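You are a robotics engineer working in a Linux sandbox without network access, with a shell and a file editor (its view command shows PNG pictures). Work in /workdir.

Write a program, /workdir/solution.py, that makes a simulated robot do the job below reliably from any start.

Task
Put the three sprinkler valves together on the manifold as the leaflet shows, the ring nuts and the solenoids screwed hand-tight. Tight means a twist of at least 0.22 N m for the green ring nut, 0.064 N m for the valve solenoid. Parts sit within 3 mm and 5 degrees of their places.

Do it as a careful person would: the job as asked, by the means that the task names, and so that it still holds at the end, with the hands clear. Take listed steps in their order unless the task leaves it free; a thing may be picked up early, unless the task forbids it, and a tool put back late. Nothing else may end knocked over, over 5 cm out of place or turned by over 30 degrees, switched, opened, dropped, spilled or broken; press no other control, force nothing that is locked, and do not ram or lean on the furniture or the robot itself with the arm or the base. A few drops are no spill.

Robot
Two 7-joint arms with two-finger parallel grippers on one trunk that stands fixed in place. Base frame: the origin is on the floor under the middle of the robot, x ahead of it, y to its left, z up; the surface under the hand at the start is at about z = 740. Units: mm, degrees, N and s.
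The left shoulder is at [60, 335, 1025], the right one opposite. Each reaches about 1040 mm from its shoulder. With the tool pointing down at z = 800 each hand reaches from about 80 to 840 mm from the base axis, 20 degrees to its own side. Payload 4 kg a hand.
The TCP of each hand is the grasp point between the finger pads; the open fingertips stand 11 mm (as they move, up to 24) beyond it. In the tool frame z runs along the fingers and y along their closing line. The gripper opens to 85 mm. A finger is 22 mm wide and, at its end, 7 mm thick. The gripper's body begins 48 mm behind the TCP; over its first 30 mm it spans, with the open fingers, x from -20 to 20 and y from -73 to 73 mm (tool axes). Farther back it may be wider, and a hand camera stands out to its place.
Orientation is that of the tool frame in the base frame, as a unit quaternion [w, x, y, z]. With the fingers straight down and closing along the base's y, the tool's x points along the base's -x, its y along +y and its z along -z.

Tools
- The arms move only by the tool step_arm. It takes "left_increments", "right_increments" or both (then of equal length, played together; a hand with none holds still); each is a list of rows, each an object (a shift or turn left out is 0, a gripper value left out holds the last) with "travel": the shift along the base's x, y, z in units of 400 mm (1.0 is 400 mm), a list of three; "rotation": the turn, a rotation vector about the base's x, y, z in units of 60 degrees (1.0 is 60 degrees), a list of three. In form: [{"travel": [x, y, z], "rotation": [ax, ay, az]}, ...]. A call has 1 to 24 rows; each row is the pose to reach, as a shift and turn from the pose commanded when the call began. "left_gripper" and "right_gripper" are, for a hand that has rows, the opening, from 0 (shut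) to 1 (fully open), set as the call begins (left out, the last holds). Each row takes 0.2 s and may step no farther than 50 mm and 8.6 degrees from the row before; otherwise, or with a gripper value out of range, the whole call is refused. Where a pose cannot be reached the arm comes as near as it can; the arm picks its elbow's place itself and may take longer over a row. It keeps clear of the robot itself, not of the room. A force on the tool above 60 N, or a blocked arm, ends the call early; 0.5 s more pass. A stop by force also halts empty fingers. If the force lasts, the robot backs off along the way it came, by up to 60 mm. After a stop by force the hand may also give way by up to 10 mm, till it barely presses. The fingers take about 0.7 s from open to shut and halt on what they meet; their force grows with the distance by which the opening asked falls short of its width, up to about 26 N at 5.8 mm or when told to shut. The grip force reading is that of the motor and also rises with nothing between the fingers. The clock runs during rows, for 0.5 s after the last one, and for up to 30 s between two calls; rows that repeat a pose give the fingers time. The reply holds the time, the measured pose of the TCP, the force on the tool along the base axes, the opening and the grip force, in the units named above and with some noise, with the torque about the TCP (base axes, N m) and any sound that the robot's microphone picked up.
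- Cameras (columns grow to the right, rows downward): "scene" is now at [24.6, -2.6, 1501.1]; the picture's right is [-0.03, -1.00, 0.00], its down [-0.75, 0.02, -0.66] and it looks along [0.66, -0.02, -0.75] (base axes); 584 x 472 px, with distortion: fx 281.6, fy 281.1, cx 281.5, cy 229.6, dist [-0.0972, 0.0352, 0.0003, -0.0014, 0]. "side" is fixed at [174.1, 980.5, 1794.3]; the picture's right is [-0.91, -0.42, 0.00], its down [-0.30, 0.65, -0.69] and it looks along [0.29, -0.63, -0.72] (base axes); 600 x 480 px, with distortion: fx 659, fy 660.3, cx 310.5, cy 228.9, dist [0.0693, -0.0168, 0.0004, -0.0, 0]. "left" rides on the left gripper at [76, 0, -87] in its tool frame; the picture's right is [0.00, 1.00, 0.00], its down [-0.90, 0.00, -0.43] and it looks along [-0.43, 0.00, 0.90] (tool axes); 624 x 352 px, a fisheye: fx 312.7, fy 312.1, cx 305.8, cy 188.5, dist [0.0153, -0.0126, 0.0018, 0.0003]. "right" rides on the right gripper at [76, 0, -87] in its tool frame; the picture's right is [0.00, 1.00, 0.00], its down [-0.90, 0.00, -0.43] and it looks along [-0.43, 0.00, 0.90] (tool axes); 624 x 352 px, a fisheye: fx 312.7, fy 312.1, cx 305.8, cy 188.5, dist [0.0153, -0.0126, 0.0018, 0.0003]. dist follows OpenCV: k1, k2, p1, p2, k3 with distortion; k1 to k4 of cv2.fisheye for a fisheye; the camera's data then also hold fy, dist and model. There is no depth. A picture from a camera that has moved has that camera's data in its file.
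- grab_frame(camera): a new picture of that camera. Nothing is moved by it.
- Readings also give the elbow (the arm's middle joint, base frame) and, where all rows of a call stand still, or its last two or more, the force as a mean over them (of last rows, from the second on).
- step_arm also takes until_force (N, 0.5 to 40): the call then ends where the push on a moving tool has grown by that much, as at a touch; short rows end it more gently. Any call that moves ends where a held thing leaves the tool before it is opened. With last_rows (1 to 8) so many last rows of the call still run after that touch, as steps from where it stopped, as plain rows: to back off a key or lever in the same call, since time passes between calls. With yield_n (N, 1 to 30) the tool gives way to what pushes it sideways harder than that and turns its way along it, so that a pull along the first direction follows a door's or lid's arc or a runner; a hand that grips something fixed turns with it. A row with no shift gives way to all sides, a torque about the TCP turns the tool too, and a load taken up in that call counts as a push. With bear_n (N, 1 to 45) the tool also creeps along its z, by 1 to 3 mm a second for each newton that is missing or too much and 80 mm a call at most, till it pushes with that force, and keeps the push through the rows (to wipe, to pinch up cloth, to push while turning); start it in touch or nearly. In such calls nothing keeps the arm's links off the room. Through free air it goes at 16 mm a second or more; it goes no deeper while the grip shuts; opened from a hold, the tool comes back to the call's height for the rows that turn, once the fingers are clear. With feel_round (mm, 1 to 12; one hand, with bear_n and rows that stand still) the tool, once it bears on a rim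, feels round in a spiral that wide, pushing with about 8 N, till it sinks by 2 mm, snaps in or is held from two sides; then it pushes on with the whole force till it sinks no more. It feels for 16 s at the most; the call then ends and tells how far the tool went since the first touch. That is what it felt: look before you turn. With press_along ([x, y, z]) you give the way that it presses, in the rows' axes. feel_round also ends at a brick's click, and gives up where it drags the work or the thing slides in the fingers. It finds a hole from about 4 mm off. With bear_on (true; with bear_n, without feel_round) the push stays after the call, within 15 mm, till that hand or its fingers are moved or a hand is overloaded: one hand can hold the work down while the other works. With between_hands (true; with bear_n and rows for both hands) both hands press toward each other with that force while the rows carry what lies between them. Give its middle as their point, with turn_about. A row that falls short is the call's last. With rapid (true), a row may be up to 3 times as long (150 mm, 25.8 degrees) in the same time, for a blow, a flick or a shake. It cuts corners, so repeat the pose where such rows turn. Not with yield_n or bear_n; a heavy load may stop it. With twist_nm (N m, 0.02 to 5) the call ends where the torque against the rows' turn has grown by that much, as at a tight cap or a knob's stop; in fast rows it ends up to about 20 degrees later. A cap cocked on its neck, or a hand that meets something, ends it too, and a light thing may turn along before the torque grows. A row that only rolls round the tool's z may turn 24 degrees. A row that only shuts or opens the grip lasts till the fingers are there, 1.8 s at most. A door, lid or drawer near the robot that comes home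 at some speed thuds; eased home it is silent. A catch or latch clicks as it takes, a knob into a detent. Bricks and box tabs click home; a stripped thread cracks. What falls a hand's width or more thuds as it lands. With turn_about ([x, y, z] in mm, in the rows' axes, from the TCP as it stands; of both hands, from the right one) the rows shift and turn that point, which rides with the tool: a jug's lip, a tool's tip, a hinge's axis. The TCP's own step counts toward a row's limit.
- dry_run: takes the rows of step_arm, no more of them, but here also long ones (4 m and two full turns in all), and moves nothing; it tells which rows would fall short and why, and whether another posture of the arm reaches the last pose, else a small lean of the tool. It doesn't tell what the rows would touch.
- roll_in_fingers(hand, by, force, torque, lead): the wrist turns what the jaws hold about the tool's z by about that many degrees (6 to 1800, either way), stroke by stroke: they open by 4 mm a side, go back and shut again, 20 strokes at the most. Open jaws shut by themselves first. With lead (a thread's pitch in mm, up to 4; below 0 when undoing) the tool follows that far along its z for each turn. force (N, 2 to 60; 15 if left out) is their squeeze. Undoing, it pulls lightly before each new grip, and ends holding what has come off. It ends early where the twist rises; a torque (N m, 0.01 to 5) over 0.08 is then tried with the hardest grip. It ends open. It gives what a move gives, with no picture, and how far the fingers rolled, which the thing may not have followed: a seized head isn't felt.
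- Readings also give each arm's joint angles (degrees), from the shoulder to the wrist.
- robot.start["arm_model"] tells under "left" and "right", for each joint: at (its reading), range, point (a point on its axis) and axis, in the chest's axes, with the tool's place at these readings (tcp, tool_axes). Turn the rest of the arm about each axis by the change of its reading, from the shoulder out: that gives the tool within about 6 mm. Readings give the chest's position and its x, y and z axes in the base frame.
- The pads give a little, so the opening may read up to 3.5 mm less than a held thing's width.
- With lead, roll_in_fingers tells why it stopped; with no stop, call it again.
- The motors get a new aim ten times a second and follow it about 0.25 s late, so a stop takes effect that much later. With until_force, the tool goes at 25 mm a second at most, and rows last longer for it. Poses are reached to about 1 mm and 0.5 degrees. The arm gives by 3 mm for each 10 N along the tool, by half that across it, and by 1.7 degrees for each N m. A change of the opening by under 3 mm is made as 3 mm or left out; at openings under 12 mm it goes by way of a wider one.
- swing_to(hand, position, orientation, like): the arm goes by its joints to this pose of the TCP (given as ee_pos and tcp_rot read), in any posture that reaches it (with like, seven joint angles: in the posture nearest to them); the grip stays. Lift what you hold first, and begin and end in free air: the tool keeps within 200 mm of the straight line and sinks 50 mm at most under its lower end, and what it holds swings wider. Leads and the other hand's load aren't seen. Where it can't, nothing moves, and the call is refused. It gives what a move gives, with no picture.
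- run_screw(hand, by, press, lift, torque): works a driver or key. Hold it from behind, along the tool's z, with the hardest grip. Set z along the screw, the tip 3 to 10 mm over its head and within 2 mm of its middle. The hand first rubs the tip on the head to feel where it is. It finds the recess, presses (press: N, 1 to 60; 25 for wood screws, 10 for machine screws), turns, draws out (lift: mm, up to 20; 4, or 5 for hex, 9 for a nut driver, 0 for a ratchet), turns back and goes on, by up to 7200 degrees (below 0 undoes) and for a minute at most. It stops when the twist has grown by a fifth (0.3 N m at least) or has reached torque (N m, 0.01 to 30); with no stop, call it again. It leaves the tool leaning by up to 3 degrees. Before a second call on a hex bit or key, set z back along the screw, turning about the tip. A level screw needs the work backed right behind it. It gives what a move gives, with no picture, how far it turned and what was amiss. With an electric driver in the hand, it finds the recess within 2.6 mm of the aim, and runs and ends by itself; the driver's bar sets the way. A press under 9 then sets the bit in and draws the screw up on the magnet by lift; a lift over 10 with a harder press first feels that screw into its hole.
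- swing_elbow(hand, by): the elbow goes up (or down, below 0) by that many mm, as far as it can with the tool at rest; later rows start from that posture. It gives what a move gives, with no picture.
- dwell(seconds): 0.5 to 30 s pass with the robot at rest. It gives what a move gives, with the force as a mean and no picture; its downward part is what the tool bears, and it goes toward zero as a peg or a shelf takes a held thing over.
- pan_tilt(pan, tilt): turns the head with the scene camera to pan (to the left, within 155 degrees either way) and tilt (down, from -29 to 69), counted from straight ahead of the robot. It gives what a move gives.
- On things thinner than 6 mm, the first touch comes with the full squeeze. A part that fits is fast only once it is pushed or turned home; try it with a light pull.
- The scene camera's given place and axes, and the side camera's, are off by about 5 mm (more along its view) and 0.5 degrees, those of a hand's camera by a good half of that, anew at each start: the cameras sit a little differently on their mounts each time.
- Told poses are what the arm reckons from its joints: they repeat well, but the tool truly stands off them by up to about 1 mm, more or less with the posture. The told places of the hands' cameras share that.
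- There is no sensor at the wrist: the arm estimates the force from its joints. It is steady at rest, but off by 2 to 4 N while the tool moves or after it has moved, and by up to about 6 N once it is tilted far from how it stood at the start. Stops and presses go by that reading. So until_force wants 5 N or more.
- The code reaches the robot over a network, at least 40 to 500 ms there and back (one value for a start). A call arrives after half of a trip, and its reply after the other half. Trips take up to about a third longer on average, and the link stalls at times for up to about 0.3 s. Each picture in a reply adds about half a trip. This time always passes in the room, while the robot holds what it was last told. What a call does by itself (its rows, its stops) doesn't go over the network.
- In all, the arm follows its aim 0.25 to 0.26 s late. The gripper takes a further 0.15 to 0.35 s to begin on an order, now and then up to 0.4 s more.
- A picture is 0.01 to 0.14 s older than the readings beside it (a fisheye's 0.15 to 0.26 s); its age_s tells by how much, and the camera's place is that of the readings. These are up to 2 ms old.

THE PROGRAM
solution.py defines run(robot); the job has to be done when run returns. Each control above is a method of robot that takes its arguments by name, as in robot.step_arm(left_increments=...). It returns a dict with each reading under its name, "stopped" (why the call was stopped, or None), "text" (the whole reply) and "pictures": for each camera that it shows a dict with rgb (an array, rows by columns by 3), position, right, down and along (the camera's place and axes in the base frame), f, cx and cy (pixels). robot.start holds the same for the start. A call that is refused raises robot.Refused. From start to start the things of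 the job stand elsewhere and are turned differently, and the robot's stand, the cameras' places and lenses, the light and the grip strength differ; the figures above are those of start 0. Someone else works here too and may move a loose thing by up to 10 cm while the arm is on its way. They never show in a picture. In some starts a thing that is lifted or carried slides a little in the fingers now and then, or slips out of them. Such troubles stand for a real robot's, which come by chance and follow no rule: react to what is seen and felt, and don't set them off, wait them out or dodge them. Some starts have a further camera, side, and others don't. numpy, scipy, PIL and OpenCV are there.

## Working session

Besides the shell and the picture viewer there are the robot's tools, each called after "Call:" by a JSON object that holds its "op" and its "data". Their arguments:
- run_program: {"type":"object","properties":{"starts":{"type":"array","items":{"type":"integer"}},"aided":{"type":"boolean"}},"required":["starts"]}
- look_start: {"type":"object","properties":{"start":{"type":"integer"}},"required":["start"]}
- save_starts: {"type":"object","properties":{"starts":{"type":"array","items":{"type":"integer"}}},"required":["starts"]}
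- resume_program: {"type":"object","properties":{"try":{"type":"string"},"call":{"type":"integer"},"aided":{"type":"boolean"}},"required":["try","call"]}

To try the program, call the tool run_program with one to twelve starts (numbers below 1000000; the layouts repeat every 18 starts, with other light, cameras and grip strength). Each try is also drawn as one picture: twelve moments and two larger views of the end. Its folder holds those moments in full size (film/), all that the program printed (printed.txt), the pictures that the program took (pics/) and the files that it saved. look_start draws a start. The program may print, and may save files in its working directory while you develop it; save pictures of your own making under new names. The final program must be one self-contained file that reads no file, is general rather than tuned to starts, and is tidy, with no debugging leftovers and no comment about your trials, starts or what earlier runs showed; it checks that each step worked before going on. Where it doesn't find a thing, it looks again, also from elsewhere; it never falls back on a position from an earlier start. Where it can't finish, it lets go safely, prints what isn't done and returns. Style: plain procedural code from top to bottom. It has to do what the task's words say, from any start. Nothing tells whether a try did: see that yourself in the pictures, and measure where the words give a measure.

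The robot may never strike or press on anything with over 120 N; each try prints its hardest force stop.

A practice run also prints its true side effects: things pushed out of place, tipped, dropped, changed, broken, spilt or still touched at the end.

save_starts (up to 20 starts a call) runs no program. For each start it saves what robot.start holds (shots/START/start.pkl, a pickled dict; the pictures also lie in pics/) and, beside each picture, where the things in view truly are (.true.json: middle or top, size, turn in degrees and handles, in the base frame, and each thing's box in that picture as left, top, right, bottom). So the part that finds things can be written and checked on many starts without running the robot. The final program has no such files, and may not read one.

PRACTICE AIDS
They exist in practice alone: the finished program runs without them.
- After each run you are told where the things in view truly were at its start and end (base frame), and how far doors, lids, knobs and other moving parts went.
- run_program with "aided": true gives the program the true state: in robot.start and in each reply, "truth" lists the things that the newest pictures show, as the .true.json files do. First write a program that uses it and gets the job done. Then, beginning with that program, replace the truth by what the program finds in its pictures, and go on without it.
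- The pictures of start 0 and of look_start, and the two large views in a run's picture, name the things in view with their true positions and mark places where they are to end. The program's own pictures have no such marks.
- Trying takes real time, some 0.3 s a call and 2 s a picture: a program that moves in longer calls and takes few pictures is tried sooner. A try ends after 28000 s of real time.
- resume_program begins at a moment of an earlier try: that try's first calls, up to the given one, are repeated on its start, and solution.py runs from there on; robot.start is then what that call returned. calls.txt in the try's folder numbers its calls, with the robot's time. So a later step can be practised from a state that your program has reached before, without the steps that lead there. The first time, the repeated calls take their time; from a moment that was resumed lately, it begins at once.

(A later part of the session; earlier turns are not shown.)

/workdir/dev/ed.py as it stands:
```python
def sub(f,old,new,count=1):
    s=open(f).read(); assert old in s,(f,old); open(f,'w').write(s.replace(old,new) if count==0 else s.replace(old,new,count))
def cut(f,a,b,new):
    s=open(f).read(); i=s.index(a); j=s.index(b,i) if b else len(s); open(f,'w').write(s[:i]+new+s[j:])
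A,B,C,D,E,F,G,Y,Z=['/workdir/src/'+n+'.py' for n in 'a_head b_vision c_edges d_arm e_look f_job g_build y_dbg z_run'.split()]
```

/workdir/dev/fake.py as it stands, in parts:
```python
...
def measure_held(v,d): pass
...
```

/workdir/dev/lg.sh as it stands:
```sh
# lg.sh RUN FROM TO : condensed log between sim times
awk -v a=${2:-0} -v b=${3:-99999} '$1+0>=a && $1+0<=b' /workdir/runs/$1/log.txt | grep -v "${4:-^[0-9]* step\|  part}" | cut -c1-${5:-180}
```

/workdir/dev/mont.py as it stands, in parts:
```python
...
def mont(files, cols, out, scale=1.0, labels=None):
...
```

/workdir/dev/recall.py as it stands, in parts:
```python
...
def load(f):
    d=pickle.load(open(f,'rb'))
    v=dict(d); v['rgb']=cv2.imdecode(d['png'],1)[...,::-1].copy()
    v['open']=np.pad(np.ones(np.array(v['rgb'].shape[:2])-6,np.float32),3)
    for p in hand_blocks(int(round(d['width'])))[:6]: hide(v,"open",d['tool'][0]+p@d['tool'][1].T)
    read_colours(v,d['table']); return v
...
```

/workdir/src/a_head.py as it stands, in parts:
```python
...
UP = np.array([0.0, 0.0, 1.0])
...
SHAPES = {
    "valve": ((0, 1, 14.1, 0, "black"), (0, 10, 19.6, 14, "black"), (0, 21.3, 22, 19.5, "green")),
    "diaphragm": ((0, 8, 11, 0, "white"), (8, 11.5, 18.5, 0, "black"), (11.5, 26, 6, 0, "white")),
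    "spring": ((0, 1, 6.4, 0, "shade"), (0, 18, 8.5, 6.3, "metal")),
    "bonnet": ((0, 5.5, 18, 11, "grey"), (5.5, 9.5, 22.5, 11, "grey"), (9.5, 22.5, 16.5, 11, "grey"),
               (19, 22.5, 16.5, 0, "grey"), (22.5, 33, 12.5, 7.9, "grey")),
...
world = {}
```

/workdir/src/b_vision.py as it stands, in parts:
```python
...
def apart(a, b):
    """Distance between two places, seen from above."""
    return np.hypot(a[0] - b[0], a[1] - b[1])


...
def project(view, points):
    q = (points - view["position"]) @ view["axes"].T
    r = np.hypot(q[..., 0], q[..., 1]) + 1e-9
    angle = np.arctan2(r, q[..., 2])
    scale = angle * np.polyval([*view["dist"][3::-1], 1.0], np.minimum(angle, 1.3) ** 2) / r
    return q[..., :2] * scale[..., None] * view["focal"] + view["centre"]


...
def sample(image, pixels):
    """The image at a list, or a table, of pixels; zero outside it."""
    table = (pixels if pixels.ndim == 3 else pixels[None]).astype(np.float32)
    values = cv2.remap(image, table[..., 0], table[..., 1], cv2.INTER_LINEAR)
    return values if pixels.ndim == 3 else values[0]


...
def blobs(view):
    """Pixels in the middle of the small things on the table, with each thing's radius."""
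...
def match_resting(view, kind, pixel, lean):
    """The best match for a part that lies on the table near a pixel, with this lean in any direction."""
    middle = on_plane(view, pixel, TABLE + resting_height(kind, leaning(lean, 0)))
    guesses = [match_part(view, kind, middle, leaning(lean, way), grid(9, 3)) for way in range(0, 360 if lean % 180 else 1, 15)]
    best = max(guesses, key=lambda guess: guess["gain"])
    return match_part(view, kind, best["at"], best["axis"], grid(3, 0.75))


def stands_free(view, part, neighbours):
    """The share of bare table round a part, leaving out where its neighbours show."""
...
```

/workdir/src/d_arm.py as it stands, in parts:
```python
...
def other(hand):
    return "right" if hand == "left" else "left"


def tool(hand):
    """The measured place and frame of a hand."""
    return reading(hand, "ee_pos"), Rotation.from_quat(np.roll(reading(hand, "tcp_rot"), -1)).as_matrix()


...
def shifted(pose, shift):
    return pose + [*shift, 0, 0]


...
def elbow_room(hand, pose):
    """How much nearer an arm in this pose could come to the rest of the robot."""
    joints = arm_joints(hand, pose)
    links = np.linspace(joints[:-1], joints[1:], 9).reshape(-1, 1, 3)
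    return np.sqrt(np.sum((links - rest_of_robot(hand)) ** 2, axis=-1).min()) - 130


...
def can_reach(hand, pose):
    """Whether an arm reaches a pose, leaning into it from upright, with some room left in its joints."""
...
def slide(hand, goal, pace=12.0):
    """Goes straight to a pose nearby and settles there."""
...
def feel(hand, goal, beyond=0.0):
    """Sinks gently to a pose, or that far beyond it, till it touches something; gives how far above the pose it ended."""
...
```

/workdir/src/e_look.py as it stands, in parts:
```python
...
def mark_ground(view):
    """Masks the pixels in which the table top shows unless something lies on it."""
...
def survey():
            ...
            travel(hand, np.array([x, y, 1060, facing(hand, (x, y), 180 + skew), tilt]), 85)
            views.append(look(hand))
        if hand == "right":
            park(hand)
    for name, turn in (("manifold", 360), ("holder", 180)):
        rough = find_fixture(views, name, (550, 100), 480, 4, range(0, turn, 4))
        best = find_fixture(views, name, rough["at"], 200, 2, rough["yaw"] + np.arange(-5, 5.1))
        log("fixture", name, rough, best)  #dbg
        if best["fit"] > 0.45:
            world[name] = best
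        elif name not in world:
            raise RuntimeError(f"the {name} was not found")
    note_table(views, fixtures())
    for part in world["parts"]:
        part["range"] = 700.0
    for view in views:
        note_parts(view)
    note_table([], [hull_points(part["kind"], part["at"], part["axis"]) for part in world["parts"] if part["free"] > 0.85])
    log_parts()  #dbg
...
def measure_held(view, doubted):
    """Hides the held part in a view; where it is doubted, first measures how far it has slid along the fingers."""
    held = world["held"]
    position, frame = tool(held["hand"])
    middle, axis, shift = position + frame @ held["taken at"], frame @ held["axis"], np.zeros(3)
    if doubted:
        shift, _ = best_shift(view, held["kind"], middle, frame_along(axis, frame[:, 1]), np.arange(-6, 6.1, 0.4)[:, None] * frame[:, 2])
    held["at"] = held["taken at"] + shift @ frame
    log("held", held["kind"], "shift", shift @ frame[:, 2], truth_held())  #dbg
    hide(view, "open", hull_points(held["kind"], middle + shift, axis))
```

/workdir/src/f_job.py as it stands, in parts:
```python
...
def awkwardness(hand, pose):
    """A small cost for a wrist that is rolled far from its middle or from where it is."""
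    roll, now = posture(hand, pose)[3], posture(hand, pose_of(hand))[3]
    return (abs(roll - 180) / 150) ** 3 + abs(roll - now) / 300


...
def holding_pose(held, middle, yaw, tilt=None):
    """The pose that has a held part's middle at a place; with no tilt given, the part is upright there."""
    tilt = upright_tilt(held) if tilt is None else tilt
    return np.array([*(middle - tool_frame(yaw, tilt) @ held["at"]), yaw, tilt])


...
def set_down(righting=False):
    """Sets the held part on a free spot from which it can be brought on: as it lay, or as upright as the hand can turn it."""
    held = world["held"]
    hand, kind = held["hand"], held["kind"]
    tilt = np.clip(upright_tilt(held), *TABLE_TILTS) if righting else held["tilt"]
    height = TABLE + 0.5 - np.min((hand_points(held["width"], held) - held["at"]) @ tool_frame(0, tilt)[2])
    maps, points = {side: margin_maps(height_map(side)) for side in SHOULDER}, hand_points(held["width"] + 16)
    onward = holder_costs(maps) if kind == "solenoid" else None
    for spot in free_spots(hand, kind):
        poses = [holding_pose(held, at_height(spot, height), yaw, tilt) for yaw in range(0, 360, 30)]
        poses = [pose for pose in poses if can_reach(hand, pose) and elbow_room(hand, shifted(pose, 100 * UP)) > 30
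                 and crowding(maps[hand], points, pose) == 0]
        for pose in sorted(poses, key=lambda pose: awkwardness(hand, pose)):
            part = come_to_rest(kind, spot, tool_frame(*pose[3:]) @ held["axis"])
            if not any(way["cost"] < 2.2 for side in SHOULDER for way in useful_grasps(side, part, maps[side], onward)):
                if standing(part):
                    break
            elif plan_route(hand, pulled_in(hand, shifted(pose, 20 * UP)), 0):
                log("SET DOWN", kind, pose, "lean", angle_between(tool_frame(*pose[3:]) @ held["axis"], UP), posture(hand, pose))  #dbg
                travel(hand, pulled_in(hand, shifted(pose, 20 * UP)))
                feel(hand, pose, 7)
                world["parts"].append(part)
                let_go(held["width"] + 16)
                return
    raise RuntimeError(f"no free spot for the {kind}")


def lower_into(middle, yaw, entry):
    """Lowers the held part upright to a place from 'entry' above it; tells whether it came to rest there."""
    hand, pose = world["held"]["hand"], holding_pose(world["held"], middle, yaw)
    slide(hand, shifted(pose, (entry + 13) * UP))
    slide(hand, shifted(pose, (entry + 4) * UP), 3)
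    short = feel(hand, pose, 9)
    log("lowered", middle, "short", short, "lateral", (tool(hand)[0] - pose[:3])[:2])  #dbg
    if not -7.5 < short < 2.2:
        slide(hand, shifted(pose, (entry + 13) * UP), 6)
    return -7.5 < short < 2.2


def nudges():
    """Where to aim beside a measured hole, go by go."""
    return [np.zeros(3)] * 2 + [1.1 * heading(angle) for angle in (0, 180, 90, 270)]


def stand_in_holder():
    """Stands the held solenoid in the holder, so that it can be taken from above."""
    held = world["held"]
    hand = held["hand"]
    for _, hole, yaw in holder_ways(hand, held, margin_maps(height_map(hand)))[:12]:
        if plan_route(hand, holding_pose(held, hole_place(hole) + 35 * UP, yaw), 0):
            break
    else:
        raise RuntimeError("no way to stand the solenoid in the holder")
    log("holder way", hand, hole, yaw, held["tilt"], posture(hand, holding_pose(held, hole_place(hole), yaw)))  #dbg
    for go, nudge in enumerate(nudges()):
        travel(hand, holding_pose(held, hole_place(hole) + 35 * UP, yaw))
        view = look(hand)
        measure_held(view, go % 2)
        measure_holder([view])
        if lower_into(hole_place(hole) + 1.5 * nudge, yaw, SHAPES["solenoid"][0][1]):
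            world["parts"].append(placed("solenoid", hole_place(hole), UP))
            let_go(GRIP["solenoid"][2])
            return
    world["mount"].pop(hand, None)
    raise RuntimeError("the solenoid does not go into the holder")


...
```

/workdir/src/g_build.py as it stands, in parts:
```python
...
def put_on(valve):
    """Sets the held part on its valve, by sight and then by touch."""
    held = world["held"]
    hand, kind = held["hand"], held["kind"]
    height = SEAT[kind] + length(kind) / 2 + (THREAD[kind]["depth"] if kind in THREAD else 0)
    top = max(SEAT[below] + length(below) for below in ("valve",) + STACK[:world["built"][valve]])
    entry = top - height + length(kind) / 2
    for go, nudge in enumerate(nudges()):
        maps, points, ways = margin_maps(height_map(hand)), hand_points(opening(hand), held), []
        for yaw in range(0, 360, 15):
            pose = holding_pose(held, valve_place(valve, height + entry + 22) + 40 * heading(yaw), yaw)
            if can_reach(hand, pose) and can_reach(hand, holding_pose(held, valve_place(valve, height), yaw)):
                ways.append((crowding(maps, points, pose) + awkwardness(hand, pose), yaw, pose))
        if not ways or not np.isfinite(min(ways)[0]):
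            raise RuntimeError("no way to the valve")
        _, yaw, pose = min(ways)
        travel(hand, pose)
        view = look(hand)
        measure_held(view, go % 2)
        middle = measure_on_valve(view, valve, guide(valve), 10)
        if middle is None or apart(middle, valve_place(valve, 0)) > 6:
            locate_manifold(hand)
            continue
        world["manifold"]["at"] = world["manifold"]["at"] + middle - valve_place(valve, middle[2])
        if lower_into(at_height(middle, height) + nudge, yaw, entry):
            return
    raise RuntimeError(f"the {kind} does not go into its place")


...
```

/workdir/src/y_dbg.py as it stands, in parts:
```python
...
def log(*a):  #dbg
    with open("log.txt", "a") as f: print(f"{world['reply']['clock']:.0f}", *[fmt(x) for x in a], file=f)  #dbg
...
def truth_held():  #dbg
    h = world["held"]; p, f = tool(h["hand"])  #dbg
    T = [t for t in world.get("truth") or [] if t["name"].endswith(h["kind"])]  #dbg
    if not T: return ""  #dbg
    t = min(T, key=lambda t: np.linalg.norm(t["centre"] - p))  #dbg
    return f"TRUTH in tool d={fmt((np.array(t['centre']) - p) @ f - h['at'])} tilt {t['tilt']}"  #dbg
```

```bash
cd /workdir; cat > dev/track.py <<'EOF'
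# true places of one kind over a run, printed when they change
import sys,glob,pickle,numpy as np
run,kind=sys.argv[1:3]; a,b=(float(x) for x in (sys.argv[3:5] or (0,1e9))); last=None
for f in sorted(glob.glob(f'/workdir/runs/{run}/view*.pkl')):
    d=pickle.load(open(f,'rb'))
    if not a<=d['clock']<=b: continue
    T=sorted((tuple(int(round(x)) for x in t['centre']),t['tilt']) for t in d['truth'] or [] if t['name'].endswith(kind) and not 795<t['centre'][2]<852 or t['name'].endswith(kind) and d['world']['held'])
    if T!=last: print(f[-7:-4],round(d['clock']),T); last=T
EOF
python3 dev/track.py 025_start108 solenoid 1560 1750; echo; python3 dev/track.py 025_start111 solenoid 1490 1700; echo; python3 dev/track.py 025_start112 solenoid 1450 1520; echo; python3 dev/track.py 025_start112 solenoid 1840 1950; bash dev/lg.sh 025_start112 1860 1890 '  part' 200; python3 - <<'EOF'
import pickle,numpy as np
for r in (108,109,110,111,112,113,114,115,116,117):
    w=pickle.load(open(f'/workdir/runs/025_start{r}/world_0.pkl','rb')); rows=np.nonzero(w['top'].any(1))[0]; cols=np.nonzero(w['top'].any(0))[0]
    print(r,'front',rows[0]*2,'back',rows[-1]*2,'y',cols[0]*2-700,cols[-1]*2-700,'holder',w['holder']['at'][:2].round(),w['holder']['yaw'],'manifold',w['manifold']['at'][:2].round())
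EOF
```

```text
075 1574 [((330, 359, 754), 90), ((403, 291, 754), 90)]
076 1601 [((330, 359, 754), 90), ((414, 290, 754), 90)]
078 1636 [((330, 359, 754), 90), ((365, 41, 804), 0), ((573, -34, 849), 0)]
079 1647 [((330, 359, 754), 90), ((366, 39, 804), 1), ((573, -34, 849), 0)]
080 1658 [((330, 359, 754), 90), ((368, 35, 808), 1), ((573, -34, 849), 0)]
081 1668 [((330, 359, 754), 90), ((365, 40, 804), 1), ((573, -34, 849), 0)]
082 1679 [((330, 359, 754), 90), ((368, 35, 809), 1), ((573, -34, 849), 0)]
083 1688 [((330, 359, 754), 90), ((366, 39, 805), 1), ((573, -34, 849), 0)]
084 1731 [((330, 359, 754), 90), ((409, -76, 754), 90)]

073 1496 [((315, 333, 754), 90)]
074 1530 [((399, -231, 754), 90)]
076 1597 [((409, -237, 754), 90)]
077 1625 [((300, -116, 754), 90)]
079 1659 [((264, 161, 809), 0), ((452, 156, 849), 0), ((466, 250, 849), 0)]
080 1673 [((265, 163, 773), 0)]
081 1690 [((419, 97, 878), 0), ((452, 156, 849), 0), ((466, 250, 849), 0)]

073 1481 [((425, 83, 754), 90), ((498, 404, 754), 90)]

084 1840 [((367, 209, 809), 1), ((516, 245, 849), 0), ((517, 150, 849), 0)]
085 1857 [((365, 207, 773), 0)]
086 1878 [((-281, 333, 14), 90)]
1862 step left 9 {left_gripper: 0.56} [ 364.7  207.2  831.6 -179.9   -0.2] w 47.10 F [-0.3 -0.2  0.4]  
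1867 step left 23 {until_force: 7} [ 365.1  207.5  790.1 -179.9    0.5] w 47.10 F [ 0.7 -0.1  1.1]  
1869 step left 4 {left_gripper: 0.00} [ 365.3  207.5  790.2 -179.9    0.3] w 27.20 F [0.8 0.  1.1]  
1871 step left 6 {} [ 364.8  207.5  820.4 -179.9    0.3] w 27.20 F [-0.2 -0.5 -2.5]  
1874 step left 16 {} [ 376.9  195.7  894.5 -181.5    0.3] w 0.00 F [-0.3  0.5 -1. ] stopped in row 5 (left hand): the held thing left the tool; the commanded pose is now the measured one 
1874 TROUBLE the solenoid slipped out of the fingers
1874 ===== build solenoid 2
1878 step left 13 {left_gripper: 1.00} [ 395.1  187.7 1009.7 -203.5    0.2] w 85.10 F [ 0.  -0.8 -0.4]  
1878 VIEW 86 left
1885 step left 24 {left_gripper: 1.00} [ 350.5  569.5 1040.7 -141.1   -0.2] w 85.10 F [-0.1 -0.6 -1.3]  
1890 step right 19 {right_gripper: 1.00} [ 380.  -219.7 1059.9 -125.2    0.2] w 85.10 F [ 1.2  1.  -1.4]  
1890 VIEW 87 right
108 front 270 back 1014 y -624 822 holder [364. 100.] 90.0 manifold [566.  64.]
109 front 226 back 942 y -520 910 holder [316. 200.] 89.0 manifold [468. 198.]
110 front 276 back 1004 y -604 806 holder [352.  44.] 96.0 manifold [526.  92.]
111 front 164 back 908 y -616 804 holder [266.  98.] 89.0 manifold [454. 150.]
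112 front 280 back 946 y -554 856 holder [366. 150.] 90.0 manifold [518. 152.]
113 front 170 back 898 y -464 952 holder [300. 190.] 93.0 manifold [418. 246.]
114 front 324 back 958 y -464 956 holder [396. 296.] 84.0 manifold [624. 240.]
115 front 168 back 902 y -560 864 holder [262. 150.] 90.0 manifold [398. 146.]
116 front 380 back 1098 y -602 798 holder [466.  98.] 90.0 manifold [600.  98.]
117 front 232 back 954 y -648 754 holder [316.  52.] 90.0 manifold [558.  22.]
```

```bash
cd /workdir; bash dev/lg.sh 025_start108 1594 1760 '^[0-9]* step\|  part\|VIEW' 170; for r in 108 110 115; do echo == $r; grep -B4 -A3 "no clear way\|cannot follow" runs/025_start$r/log.txt | grep -v "  part" | sed -e 's/F \[[^]]*\]//' | cut -c1-260; done; echo == 114;  grep -B8 "no solenoid\|not where" runs/025_start114/log.txt | grep -v "  part\|step" | cut -c1-200
```

```text
1594 TROUBLE the solenoid slipped out of the fingers
1594 ===== build solenoid 1
1601 CHOICE solenoid [413.5 290.6 754. ] right [400.9 283.4 768.1 210.  -38. ] True 22.44
1612   guess solenoid [413.5 289.8 754. ] lean 90.00 share 0.58 fit 186.18
1612   guess solenoid [412.6 289.7 763.5] lean 0.00 share 0.33 fit 21.00
1612 measured solenoid [413.5 289.8 754. ] lean 90.00 -146.00 like 0.72 TRUTH d=[0.52 0.2  0.  ] tilt 90
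1612 GRASP solenoid right [401.5 281.7 768.1 214.  -38. ] True cost 22.35 opening 47.60
1629 holder way right -60.00 120 -38.07 (462.93, 64.58, 58.93, 154.40, 1269.95)
1635 elbow right [ 408.  -354.1 1261.1] 1294.90
1636 held solenoid shift 0.00 TRUTH in tool d=[2.97 0.02 2.88] tilt 0
1636 holder [363.7  99.3  91.4] 0.72
1642 lowered [365.2  39.3 773.5] short 3.46 lateral [0.51 0.3 ]
1647 held solenoid shift 6.00 TRUTH in tool d=[ 3.06 -0.17 -3.99] tilt 1
1647 holder [363.6  99.3  91.6] 0.71
1654 lowered [365.2  39.3 773.5] short 8.06 lateral [-0.89  0.38]
1658 held solenoid shift 0.00 TRUTH in tool d=[ 3.4  -0.34  2.38] tilt 1
1658 holder [363.6  99.6  91.5] 0.73
1664 lowered [366.9  39.6 773.5] short 3.66 lateral [-0.06 -0.48]
1668 held solenoid shift 6.00 TRUTH in tool d=[ 2.92  0.45 -3.49] tilt 1
1668 holder [364.4  98.9  91.9] 0.70
1675 lowered [364.7  38.9 773.5] short 8.26 lateral [ 0.2  -0.03]
1679 held solenoid shift 0.00 TRUTH in tool d=[2.63 0.18 2.89] tilt 1
1679 holder [364.3  98.7  91.9] 0.76
1684 lowered [366.3  40.4 773.5] short 3.66 lateral [-0.67  0.1 ]
1688 held solenoid shift 6.00 TRUTH in tool d=[ 3.33  0.23 -3.69] tilt 1
1688 holder [364.2  99.4  91.8] 0.72
1696 lowered [366.1  37.8 773.5] short 8.06 lateral [ 0.42 -0.08]
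1697 TROUBLE the solenoid does not go into the holder
1697 ===== build solenoid 1
1699 SET DOWN solenoid [398.8 -60.  773.4 120.  -38.1] lean 90.00 (503.08, 37.34, 60.55, 32.02, 1281.58)
1716 CHOICE solenoid [408. -76. 754.] right [400.7 -63.4 768.1 120.  -38. ] True 22.74
1716 elbow right [ 125.1    2.  1275. ] 1295.75
1754 elbow right [ 321.2 -198.  1326.9] 1365.60
1756 holder [364.6 100.2  90.    2.3   0.9  -1.2   0.1   0.3  -0.6] 1.00
== 108
320 DRY (row 19: the arm would meet the other arm; short by 9.0 mm and 1.0 degrees; another posture of the arm reaches the last pose) 23 [-26.4  10.1  15.7  96.7  -2.4  73.5   3.7] [ 376.3 -263.4  834.  -255.     0. ] (687.21, 0.00, 75.72, 167.14, 1220.95)
327 step left 22 {left_gripper: 0.92} [ 527.   389.2  960.3 -177.6    0.1] w 78.40   
332 step left 22 {left_gripper: 0.92} [ 537.3  -35.4  958.8 -227.8    0.3] w 78.40   
332 DRY (row 12: the arm would meet the other arm; short by 12.0 mm and 1.0 degrees; another posture of the arm reaches the last pose) 19 [ 32.4  44.9 -11.5  56.    8.1  80.    5.8] [ 376.3 -263.4  834.  -255.     0. ] (687.21, 0.00, 75.72, 167.14, 1220.95)
332 TROUBLE the left arm cannot follow its way
332 ===== build nut 0
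332 CHOICE nut [ 384. -292.  749.] left [ 384.  -292.   763.7   75.     0. ] True 3.13
340 step left 23 {left_gripper: 0.92} [ 391.5 -264.1  834.6   75.3   -0.4] w 78.40   
== 110
1241 DRY (row 17: the arm would meet the other arm; short by 32.0 mm and 4.0 degrees; another posture of the arm reaches the last pose) 21 [-29.5  10.3  12.6  96.4  -2.5  73.8   3.5] [ 408.  -238.4  834.  -270.     0. ] (681.16, 0.00, 74.28, 148.75, 1228.56)
1241 DRY (row 18: the arm would meet the other arm; short by 31.0 mm and 4.0 degrees; another posture of the arm reaches the last pose) 22 [-29.5  10.3  12.6  96.4  -2.5  73.8   3.5] [ 408.  -238.4  834.  -270.     0. ] (681.16, 0.00, 74.28, 148.75, 1228.56)
1241 DRY (row 18: the arm would meet the other arm; short by 18.0 mm and 2.0 degrees; another posture of the arm reaches the last pose) 22 [-29.5  10.3  12.6  96.4  -2.5  73.8   3.5] [ 408.  -238.4  834.  -270.     0. ] (681.16, 0.00, 74.28, 148.75, 1228.56)
1241 DRY (row 18: the arm would meet the other arm; short by 7.0 mm and 1.0 degrees; another posture of the arm reaches the last pose) 22 [-29.5  10.3  12.6  96.4  -2.5  73.8   3.5] [ 408.  -238.4  834.  -270.     0. ] (681.16, 0.00, 74.28, 148.75, 1228.56)
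1241 TROUBLE no clear way for the left hand
1241 ===== build nut 2
1241 CHOICE nut [ 408. -268.  749.] left [ 408.  -268.   763.7  345.     0. ] True 4.18
1241 DRY (row 17: the arm would meet the other arm; short by 4.0 mm and 1.0 degrees; another posture of the arm reaches the last pose) 22 [-29.5  10.3  12.6  96.4  -2.5  73.8   3.5] [ 421.9 -271.7  837.8 -375.    10. ] (679.21, 7.97, 67.16, 50.07, 1230.44)
--
1241 DRY (row 18: the arm would meet the other arm; short by 7.0 mm and 1.0 degrees; another posture of the arm reaches the last pose) 23 [-29.5  10.3  12.6  96.4  -2.5  73.8   3.5] [ 421.9 -271.7  837.8 -375.    10. ] (679.21, 7.97, 67.16, 50.07, 1230.44)
1241 DRY (row 19: the arm would meet the other arm; short by 36.0 mm and 12.0 degrees; another posture of the arm reaches the last pose) 24 [-29.5  10.3  12.6  96.4  -2.5  73.8   3.5] [ 421.9 -271.7  837.8 -375.    10. ] (679.21, 7.97, 67.16, 50.07, 1230.44)
1241 DRY (row 14: the arm would meet the other arm; short by 16.0 mm and 4.0 degrees; another posture of the arm reaches the last pose) 18 [-29.5  10.3  12.6  96.4  -2.5  73.8   3.5] [ 421.9 -271.7  837.8 -375.    10. ] (679.21, 7.97, 67.16, 50.07, 1230.44)
1241 DRY (row 19: the arm would meet the other arm; short by 21.0 mm and 4.0 degrees; another posture of the arm reaches the last pose) 22 [-29.5  10.3  12.6  96.4  -2.5  73.8   3.5] [ 421.9 -271.7  837.8 -375.    10. ] (679.21, 7.97, 67.16, 50.07, 1230.44)
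1241 TROUBLE no clear way for the left hand
1241 ===== build nut 2
1241 CHOICE nut [ 408. -268.  749.] left [ 408.  -268.   763.7   60.     0. ] True 7.26
1241 DRY (row 16: the arm would meet the other arm; short by 4.0 mm and 1.0 degrees; another posture of the arm reaches the last pose) 20 [-29.5  10.3  12.6  96.4  -2.5  73.8   3.5] [ 422.8 -242.4  834.  -300.     0. ] (692.13, 0.00, 76.96, 117.86, 1214.36)
--
1241 DRY (row 17: the arm would meet the other arm; short by 22.0 mm and 3.0 degrees; another posture of the arm reaches the last pose) 21 [-29.5  10.3  12.6  96.4  -2.5  73.8   3.5] [ 422.8 -242.4  834.  -300.     0. ] (692.13, 0.00, 76.96, 117.86, 1214.36)
1241 DRY (row 18: the arm would meet the other arm; short by 22.0 mm and 3.0 degrees; another posture of the arm reaches the last pose) 22 [-29.5  10.3  12.6  96.4  -2.5  73.8   3.5] [ 422.8 -242.4  834.  -300.     0. ] (692.13, 0.00, 76.96, 117.86, 1214.36)
1241 DRY (row 18: the arm would meet the other arm; short by 8.0 mm and 1.0 degrees; another posture of the arm reaches the last pose) 22 [-29.5  10.3  12.6  96.4  -2.5  73.8   3.5] [ 422.8 -242.4  834.  -300.     0. ] (692.13, 0.00, 76.96, 117.86, 1214.36)
1241 DRY (row 19: the arm would meet the other arm; short by 66.0 mm and 0.0 degrees; another posture of the arm reaches the last pose) 22 [-29.5  10.3  12.6  96.4  -2.5  73.8   3.5] [ 422.8 -242.4  834.  -300.     0. ] (692.13, 0.00, 76.96, 117.86, 1214.36)
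1241 TROUBLE no clear way for the left hand
1241 ===== build nut 2
1241 CHOICE nut [ 408. -268.  749.] left [ 408.  -268.   763.7   30.     0. ] True 10.52
1241 DRY (row 17: the arm would meet the other arm; short by 13.0 mm and 2.0 degrees; another posture of the arm reaches the last pose) 22 [-29.5  10.3  12.6  96.4  -2.5  73.8   3.5] [ 420.4 -260.8  837.8 -330.    10. ] (707.19, 10.09, 81.90, 94.73, 1190.68)
== 115
977 DRY (row 19: the arm would meet the other arm; short by 29.0 mm and 3.0 degrees; another posture of the arm reaches the last pose) 23 [-19.1  10.3  24.3  97.   -4.   73.5   5.1] [ 376.3 -263.4  841.5 -255.     0. ] (688.54, 0.00, 76.68, 167.14, 1223.33)
977 DRY (row 19: the arm would meet the other arm; short by 29.0 mm and 3.0 degrees; another posture of the arm reaches the last pose) 23 [-19.1  10.3  24.3  97.   -4.   73.5   5.1] [ 376.3 -263.4  841.5 -255.     0. ] (688.54, 0.00, 76.68, 167.14, 1223.33)
977 DRY (row 20: the arm would meet the other arm; short by 26.0 mm and 2.0 degrees; another posture of the arm reaches the last pose) 24 [-19.1  10.3  24.3  97.   -4.   73.5   5.1] [ 376.3 -263.4  841.5 -255.     0. ] (688.54, 0.00, 76.68, 167.14, 1223.33)
977 DRY (row 19: the arm would meet the other arm; short by 58.0 mm and 5.0 degrees; another posture of the arm reaches the last pose) 21 [-19.1  10.3  24.3  97.   -4.   73.5   5.1] [ 376.3 -263.4  841.5 -255.     0. ] (688.54, 0.00, 76.68, 167.14, 1223.33)
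977 TROUBLE no clear way for the left hand
977 ===== build bonnet 2
977 CHOICE bonnet [ 384.  -292.   756.5] left [ 384.  -292.   775.8   75.     0. ] True 3.16
977 DRY (row 17: the arm would meet the other arm; short by 25.0 mm and 3.0 degrees; another posture of the arm reaches the last pose) 21 [-19.1  10.3  24.3  97.   -4.   73.5   5.1] [ 391.7 -263.4  841.5 -285.     0. ] (695.71, 0.00, 78.53, 136.01, 1213.44)
--
977 DRY (row 18: the arm would meet the other arm; short by 32.0 mm and 4.0 degrees; another posture of the arm reaches the last pose) 22 [-19.1  10.3  24.3  97.   -4.   73.5   5.1] [ 391.7 -263.4  841.5 -285.     0. ] (695.71, 0.00, 78.53, 136.01, 1213.44)
977 DRY (row 19: the arm would meet the other arm; short by 32.0 mm and 4.0 degrees; another posture of the arm reaches the last pose) 23 [-19.1  10.3  24.3  97.   -4.   73.5   5.1] [ 391.7 -263.4  841.5 -285.     0. ] (695.71, 0.00, 78.53, 136.01, 1213.44)
977 DRY (row 19: the arm would meet the other arm; short by 17.0 mm and 2.0 degrees; another posture of the arm reaches the last pose) 23 [-19.1  10.3  24.3  97.   -4.   73.5   5.1] [ 391.7 -263.4  841.5 -285.     0. ] (695.71, 0.00, 78.53, 136.01, 1213.44)
977 DRY (row 20: the arm would meet the other arm; short by 16.0 mm and 1.0 degrees; another posture of the arm reaches the last pose) 24 [-19.1  10.3  24.3  97.   -4.   73.5   5.1] [ 391.7 -263.4  841.5 -285.     0. ] (695.71, 0.00, 78.53, 136.01, 1213.44)
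977 TROUBLE no clear way for the left hand
977 ===== build bonnet 2
977 CHOICE bonnet [ 384.  -292.   756.5] left [ 384.  -292.   775.8   45.     0. ] True 6.35
977 DRY (row 17: the arm would meet the other arm; short by 25.0 mm and 4.0 degrees; another posture of the arm reaches the last pose) 21 [-19.1  10.3  24.3  97.   -4.   73.5   5.1] [ 404.9 -271.1  841.5 -315.     0. ] (708.65, 0.00, 82.36, 105.36, 1192.73)
--
977 DRY (row 18: the arm would meet the other arm; short by 39.0 mm and 6.0 degrees; another posture of the arm reaches the last pose) 22 [-19.1  10.3  24.3  97.   -4.   73.5   5.1] [ 404.9 -271.1  841.5 -315.     0. ] (708.65, 0.00, 82.36, 105.36, 1192.73)
977 DRY (row 18: the arm would meet the other arm; short by 39.0 mm and 6.0 degrees; another posture of the arm reaches the last pose) 22 [-19.1  10.3  24.3  97.   -4.   73.5   5.1] [ 404.9 -271.1  841.5 -315.     0. ] (708.65, 0.00, 82.36, 105.36, 1192.73)
977 DRY (row 19: the arm would meet the other arm; short by 24.0 mm and 4.0 degrees; another posture of the arm reaches the last pose) 23 [-19.1  10.3  24.3  97.   -4.   73.5   5.1] [ 404.9 -271.1  841.5 -315.     0. ] (708.65, 0.00, 82.36, 105.36, 1192.73)
977 DRY (row 19: the arm would meet the other arm; short by 10.0 mm and 2.0 degrees; another posture of the arm reaches the last pose) 23 [-19.1  10.3  24.3  97.   -4.   73.5   5.1] [ 404.9 -271.1  841.5 -315.     0. ] (708.65, 0.00, 82.36, 105.36, 1192.73)
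977 TROUBLE no clear way for the left hand
977 ===== build bonnet 2
977 CHOICE bonnet [ 384.  -292.   756.5] left [ 384.  -292.   775.8   15.     0. ] True 9.66
977 DRY (row 18: the arm would meet the other arm; short by 19.0 mm and 4.0 degrees; another posture of the arm reaches the last pose) 23 [-19.1  10.3  24.3  97.   -4.   73.5   5.1] [ 397.9 -288.3  845.3 -345.    10. ] (709.54, 9.99, 81.11, 82.25, 1190.65)
== 114
1394 fixture manifold {at: [622. 240.   0.], yaw: 76, fit: 0.57} {at: [620. 240.   0.], yaw: 77.00, fit: 0.62}
1394 fixture holder {at: [394. 300.   0.], yaw: 88, fit: 0.77} {at: [392. 298.   0.], yaw: 87.00, fit: 0.80}
1394 CHOICE solenoid [347.4 289.9 754. ] left [343.4 289.9 767.9 180.    0. ] False 37.09
1410 VIEW 78 left
1415 VIEW 79 left
1415 TROUBLE the solenoid is not where it was seen
--
1445 VIEW 83 left
1450 VIEW 84 left
1454 VIEW 85 left
1454 fixture manifold {at: [622. 240.   0.], yaw: 76, fit: 0.53} {at: [622. 238.   0.], yaw: 77.00, fit: 0.57}
1454 fixture holder {at: [394. 300.   0.], yaw: 88, fit: 0.76} {at: [392. 298.   0.], yaw: 86.00, fit: 0.80}
1454 TROUBLE no solenoid within reach
--
1520 VIEW 92 right
1527 VIEW 93 right
1527 TROUBLE the solenoid is not where it was seen
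```

```bash
cd /workdir; grep -H "held .* TRUTH" runs/02[145]_start*/log.txt | python3 -c "
import sys,re,numpy as np
last=None
for l in sys.stdin:
    m=re.match(r'runs/(\d+_start\d+)/log.txt:(\d+) held (\w+) shift (\S+) TRUTH in tool d=\[(.*)\] tilt (\d+)',l)
    d=np.array(m[5].split(),float); s=float(m[4])
    tot=d+[0,0,s]
    if np.linalg.norm(tot)>1.8 or int(m[6])>2: print(m[1][2:3]+m[1][9:],m[2],m[3],'shift',s,'true',tot.round(1),'tilt',m[6])
" | head -50; grep -h "lowered" runs/025_start*/log.txt | awk '{for(i=1;i<=NF;i++) if($i=="short") printf "%d ", $(i+1)+0.5+100}' | tr ' ' '\n' | sort -n | uniq -c | awk '{printf "%d:%d ", $2-100,$1}'
```

```text
163 503 solenoid shift 0.0 true [ 0.3 -0.3  3.2] tilt 0
163 515 solenoid shift 4.0 true [ 0.8 -0.   3.2] tilt 0
474 614 spring shift 0.0 true [-0.4  0.  -0.2] tilt 90
474 626 spring shift -5.6 true [-1.  -0.3  0.2] tilt 89
474 638 spring shift 0.0 true [ 0.2 -0.4  0.2] tilt 90
474 651 spring shift -5.6 true [-0.1  0.6  0.1] tilt 90
474 663 spring shift 0.0 true [-0.6  0.3  0.8] tilt 90
474 675 spring shift -5.2 true [-0.7 -0.1  1. ] tilt 90
474 767 spring shift 0.0 true [-1.5  0.1 -0.1] tilt 180
474 952 spring shift 0.0 true [ 0.6  0.2 -0.2] tilt 180
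478 417 diaphragm shift 0.0 true [-0.5 -0.3  2.9] tilt 0
478 430 diaphragm shift 1.2 true [-0.4 -0.3  3. ] tilt 1
478 669 spring shift 0.0 true [-0.7 -0.3 -0.5] tilt 180
480 797 spring shift 0.0 true [-0.2 -0.9 -0.2] tilt 180
482 614 spring shift 0.0 true [0.8 0.4 0.2] tilt 180
482 654 spring shift 0.0 true [ 2.  -0.4  0. ] tilt 1
482 678 spring shift 0.0 true [ 1.8  0.1 -0.4] tilt 1
5108 1636 solenoid shift 0.0 true [3.  0.  2.9] tilt 0
5108 1647 solenoid shift 6.0 true [ 3.1 -0.2  2. ] tilt 1
5108 1658 solenoid shift 0.0 true [ 3.4 -0.3  2.4] tilt 1
5108 1668 solenoid shift 6.0 true [2.9 0.4 2.5] tilt 1
5108 1679 solenoid shift 0.0 true [2.6 0.2 2.9] tilt 1
5108 1688 solenoid shift 6.0 true [3.3 0.2 2.3] tilt 1
5111 431 solenoid shift 0.0 true [-1.3  0.2  3.9] tilt 1
5111 441 solenoid shift 2.0 true [-0.9 -0.1  3.1] tilt 1
5112 1611 solenoid shift 0.0 true [-1.2  0.7  3.4] tilt 0
5112 1622 solenoid shift 4.0 true [-0.8  0.   3.3] tilt 0
5113 612 solenoid shift 0.0 true [ 0.3 -0.8  3.3] tilt 0
5113 624 solenoid shift 2.8 true [-0.4  0.1  3.7] tilt 0
5113 814 diaphragm shift 0.0 true [ 0.8 -1.5 -1. ] tilt 0
5113 1015 spring shift 0.0 true [ 1.2 -1.5 -0.2] tilt 0
5113 1612 solenoid shift 0.0 true [-1.  -0.1  1.8] tilt 0
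5116 1480 solenoid shift 0.0 true [ 0.8 -0.9 -2.2] tilt 0
5117 142 spring shift 0.0 true [ 1.8  0.8 -0.4] tilt 1
5117 698 spring shift 0.0 true [2.1 0.8 0.1] tilt 0
-2:1 -1:5 0:149 1:22 2:2 3:5 4:4 8:3 10:1 13:1 
```

```bash
cd /workdir; bash dev/lg.sh 025_start114 1330 1640 '^[0-9]* step\|  part [dbn]\|  part sp\|DRY\|fixture\|elbow' 150 | grep -v "VIEW" | head -40; python3 - <<'EOF'
exec(open('/workdir/dev/ups.py').read().split("\nif __name__")[0])
ims=[]
for n in (78,79,92):
    v=load(f'/workdir/runs/025_start114/view{n:03d}.pkl'); im=pic(v); p=project(v,np.array([351,289,754.])); cv2.circle(im,tuple(int(x) for x in p),45,(255,255,0),1); ims.append(im)
mont(ims,2,'dev/m1.png',0.8)
EOF
```

```text
1331 twist solenoid 16.92 z 863.50 [ 0.4   0.2  -0.19] stopped in row 11 (left hand): the torque grew by the amount
1339 twist solenoid 13.82 z 863.40 [ 0.33  0.31 -0.05] 
1340 twist solenoid 3.67 z 863.40 [ 0.13  0.01 -0.25] stopped in row 4 (left hand): the torque grew by the amount 
1341 twist solenoid 0.69 z 863.40 [ 0.03  0.01 -0.15] stopped in row 4 (left hand): the torque grew by the amount 
1349 manifold {at: [620.6 237.8   0. ], yaw: 74.65, fit: 0.60}
1349 on valve 0 solenoid [595.3 145.3 848.5] [-0.17 -0.87  0.  ] share 0.63
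1349 on valve 1 solenoid [620.9 237.5 848.5] [ 0.25 -0.3   0.  ] share 0.65
1349 on valve 2 bonnet [646.  328.9 816.5] [ 0.21 -0.47  0.  ] share 0.63
1349 ===== build solenoid 2
1394   part solenoid [347.4 289.9 754. ] -90 0.00 like 0.51 range 468
1394 CHOICE solenoid [347.4 289.9 754. ] left [343.4 289.9 767.9 180.    0. ] False 37.09
1415 TROUBLE the solenoid is not where it was seen
1415 ===== build solenoid 2
1454 TROUBLE no solenoid within reach
1454 ===== build solenoid 2
1496   part solenoid [346.8 288.7 754. ] -90 0.00 like 0.52 range 460
1496 CHOICE solenoid [346.8 288.7 754. ] right [342.8 288.7 767.9 180.    0. ] False 38.30
1527   part solenoid [351.6 288.6 754. ] -90 0.00 like 0.62 range 361
1527 TROUBLE the solenoid is not where it was seen
1527 ===== build solenoid 2
1527 CHOICE solenoid [351.6 288.6 754. ] right [347.6 288.6 767.9 360.    0. ] False 46.83
1539   guess solenoid [350.2 289.1 754. ] lean 90.00 share 0.56 fit 133.43
1539   guess solenoid [351.9 292.5 763.5] lean 0.00 share 0.28 fit 24.98
1539 measured solenoid [350.2 289.1 754. ] lean 90.00 -90.93 like 0.62 TRUTH d=[ 0.79 -0.13  0.  ] tilt 90
1539 GRASP solenoid right [346.2 289.2 767.9 359.1   0. ] False cost 42.45 opening 60
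1554 SET DOWN solenoid [408.  119.5 769.  270.    0.1] lean 90.00 (575.44, 0.09, 49.75, 217.34, 1281.77)
1569 CHOICE solenoid [408. 116. 754.] right [394.9 116.  768.8  -0.   33. ] True 22.48
1577   guess solenoid [406.9 113.8 754. ] lean 90.00 share 0.59 fit 148.04
1577   guess solenoid [403.6 114.4 763.5] lean 0.00 share 0.21 fit 24.93
1577 measured solenoid [406.9 113.8 754. ] lean 90.00 179.05 like 0.62 TRUTH d=[0.11 0.25 0.  ] tilt 90
1577 GRASP solenoid right [393.8 114.  768.8  -0.9  33. ] True cost 22.65 opening 47.60
1593 holder way right 60.00 300 33.10 (660.37, 68.53, 60.91, 296.69, 1142.65)
1598 held solenoid shift 0.00 TRUTH in tool d=[-0.9  -0.16  0.85] tilt 1
1598 holder [392. 298.  86.] 0.00
1606 lowered [396.2 357.9 773.5] short 0.70 lateral [-0.44 -0.08]
1610 CHOICE solenoid [396.2 357.9 773.5] left [396.2 357.9 789.7 180.    0. ] True 0.01
1629   guess solenoid [395.  357.7 773.5] lean 0.00 share 0.69 fit 86.47
1629 measured solenoid [395.  357.7 773.5] lean 0.00 0.00 like 0.53 TRUTH d=[-0.04  0.29 -0.5 ] tilt 0
1629 GRASP solenoid left [395.  357.7 789.7 180.    0. ] True cost 0.00 opening 47.60
```

View /workdir/dev/m1.png

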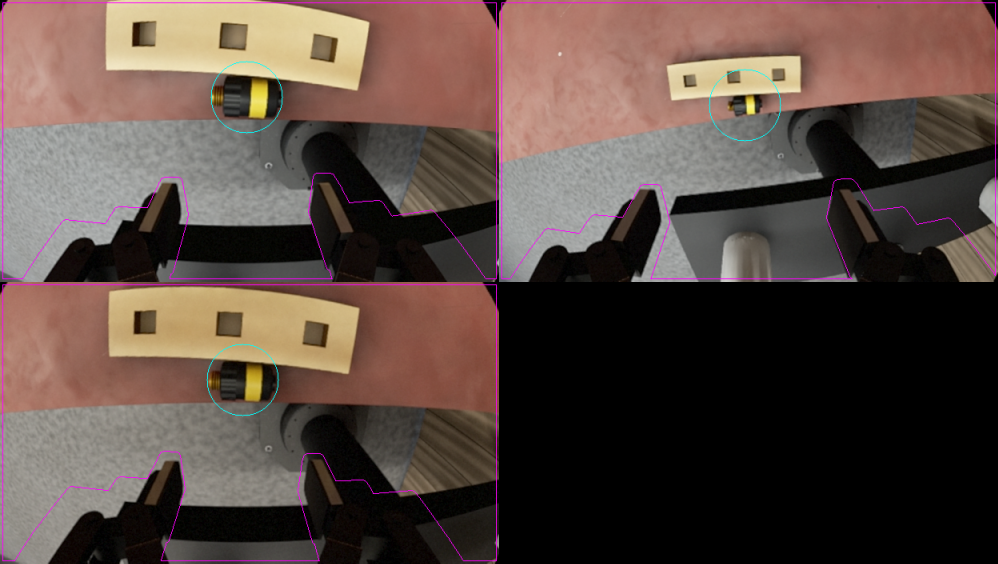

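```bash
cd /workdir; python3 - <<'EOF'
exec(open('/workdir/dev/ed.py').read())
sub(F,'''    return (abs(roll - 180) / 150) ** 3 + abs(roll - now) / 300
''','''    return (abs(roll - 180) / 150) ** 3 + abs(roll - now) / 300 + 4 * (elbow_room(hand, shifted(pose, 200 * UP)) < 15)
''')
sub(F,'"""A small cost for a wrist that is rolled far from its middle or from where it is."""','"""A cost for a wrist that is rolled far from its middle or from where it is, and for an arm that is under the other."""')
sub(F,'''if can_reach(hand, pose) and elbow_room(hand, shifted(pose, 100 * UP)) > 30
''','''if can_reach(hand, pose) and elbow_room(hand, shifted(pose, 100 * UP)) > 30
''')
sub(E,'''        if best["fit"] > 0.45:
            world[name] = best
''','''        if best["fit"] > 0.45 and (name not in world or apart(best["at"], world[name]["at"]) > 6):
            world[name] = best
''')
sub(E,'np.arange(-6, 6.1, 0.4)[:, None] * frame[:, 2])','np.arange(-6, 6.1, 0.4)[:, None] * axis)')
sub(E,'first measures how far it has slid along the fingers."""','first measures how far it has slid in the fingers."""')
sub(E,'"shift", shift @ frame[:, 2], truth_held())','"shift", -shift[2], truth_held())')
cut(F,'def lower_into(middle, yaw, entry):','def nudges():','''def lower_into(middle, yaw, entry, play):
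    """Lowers the held part upright to a place from 'entry' above it; tells whether it came to rest within 'play' over it."""
    hand, pose = world["held"]["hand"], holding_pose(world["held"], middle, yaw)
    slide(hand, shifted(pose, (entry + 13) * UP))
    slide(hand, shifted(pose, (entry + 4) * UP), 3)
    short = feel(hand, pose, 9)
    log("lowered", middle, "short", short, "lateral", (tool(hand)[0] - pose[:3])[:2])  #dbg
    if not -7.5 < short < play:
        slide(hand, shifted(pose, (entry + 13) * UP), 6)
    return -7.5 < short < play


''')
sub(F,'yaw, SHAPES["solenoid"][0][1]):','yaw, SHAPES["solenoid"][0][1], 5.5):')
sub(G,'+ nudge, yaw, entry):','+ nudge, yaw, entry, 2.2):')
EOF
python3 - <<'EOF'
exec(open('/workdir/dev/ups.py').read().split("\nif __name__")[0])
world.update(pickle.load(open('/workdir/runs/025_start114/world_0.pkl','rb')))
for n in (78,79,92):
    v=load(f'/workdir/runs/025_start114/view{n:03d}.pkl'); world.update(v['world']); mark_ground(v)
    c=np.array([351,289,754.]); print(n,[(p.round(),round(s)) for p,s in blobs(v) if np.linalg.norm(p-project(v,c))<40],project(v,c).round())
    p=match_resting(v,'solenoid',project(v,c),90); print({k:p[k] for k in('at','likeness','shown')},stands_free(v,p,[]),sample(v['ground'],p['halo']).mean())
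for y in (-263,-240,-220,-200):
    print(y,[round(elbow_room('left',np.array([x,y,z,105,0]))) for x in (380,420,500) for z in (800,900,964)])
_log=log
for run,ns in (('108',(78,79,80,81)),):
    for n in ns:
        v=load(f'/workdir/runs/025_start{run}/view{n:03d}.pkl'); world.update(v['world']); world['truth']=v['truth']; tool=lambda h:v['tool']
        measure_held(v,True)
EOF
```

```text
78 [(array([288., 129.]), 14)] [308. 122.]
{'at': array([352.5, 289. , 754. ]), 'likeness': np.float64(0.570953218157319), 'shown': np.float32(0.7874313)} 0.8036894 0.4326817
79 [(array([307., 135.]), 13)] [307. 131.]
{'at': array([351.7, 289.8, 754. ]), 'likeness': np.float64(0.605668330360839), 'shown': np.float32(0.8043656)} 0.7859995 0.45282817
92 [(array([283., 128.]), 14)] [304. 123.]
{'at': array([351., 289., 754.]), 'likeness': np.float64(0.5764356337938226), 'shown': np.float32(0.83369464)} 0.7400881 0.37004405
-263 [82, 43, -2, 94, 48, -2, 31, 31, -1]
-240 [86, 55, 16, 100, 61, 16, 47, 47, 18]
-220 [90, 68, 32, 104, 74, 32, 62, 62, 35]
-200 [94, 81, 49, 108, 88, 50, 78, 78, 52]
held solenoid shift 4.00 TRUTH in tool d=[-0.17  0.02  0.41] tilt 0
held solenoid shift 4.00 TRUTH in tool d=[-0.09 -0.17 -0.45] tilt 1
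held solenoid shift 4.00 TRUTH in tool d=[ 0.25 -0.34 -0.08] tilt 1
held solenoid shift 4.00 TRUTH in tool d=[-0.22  0.45  0.05] tilt 1
```

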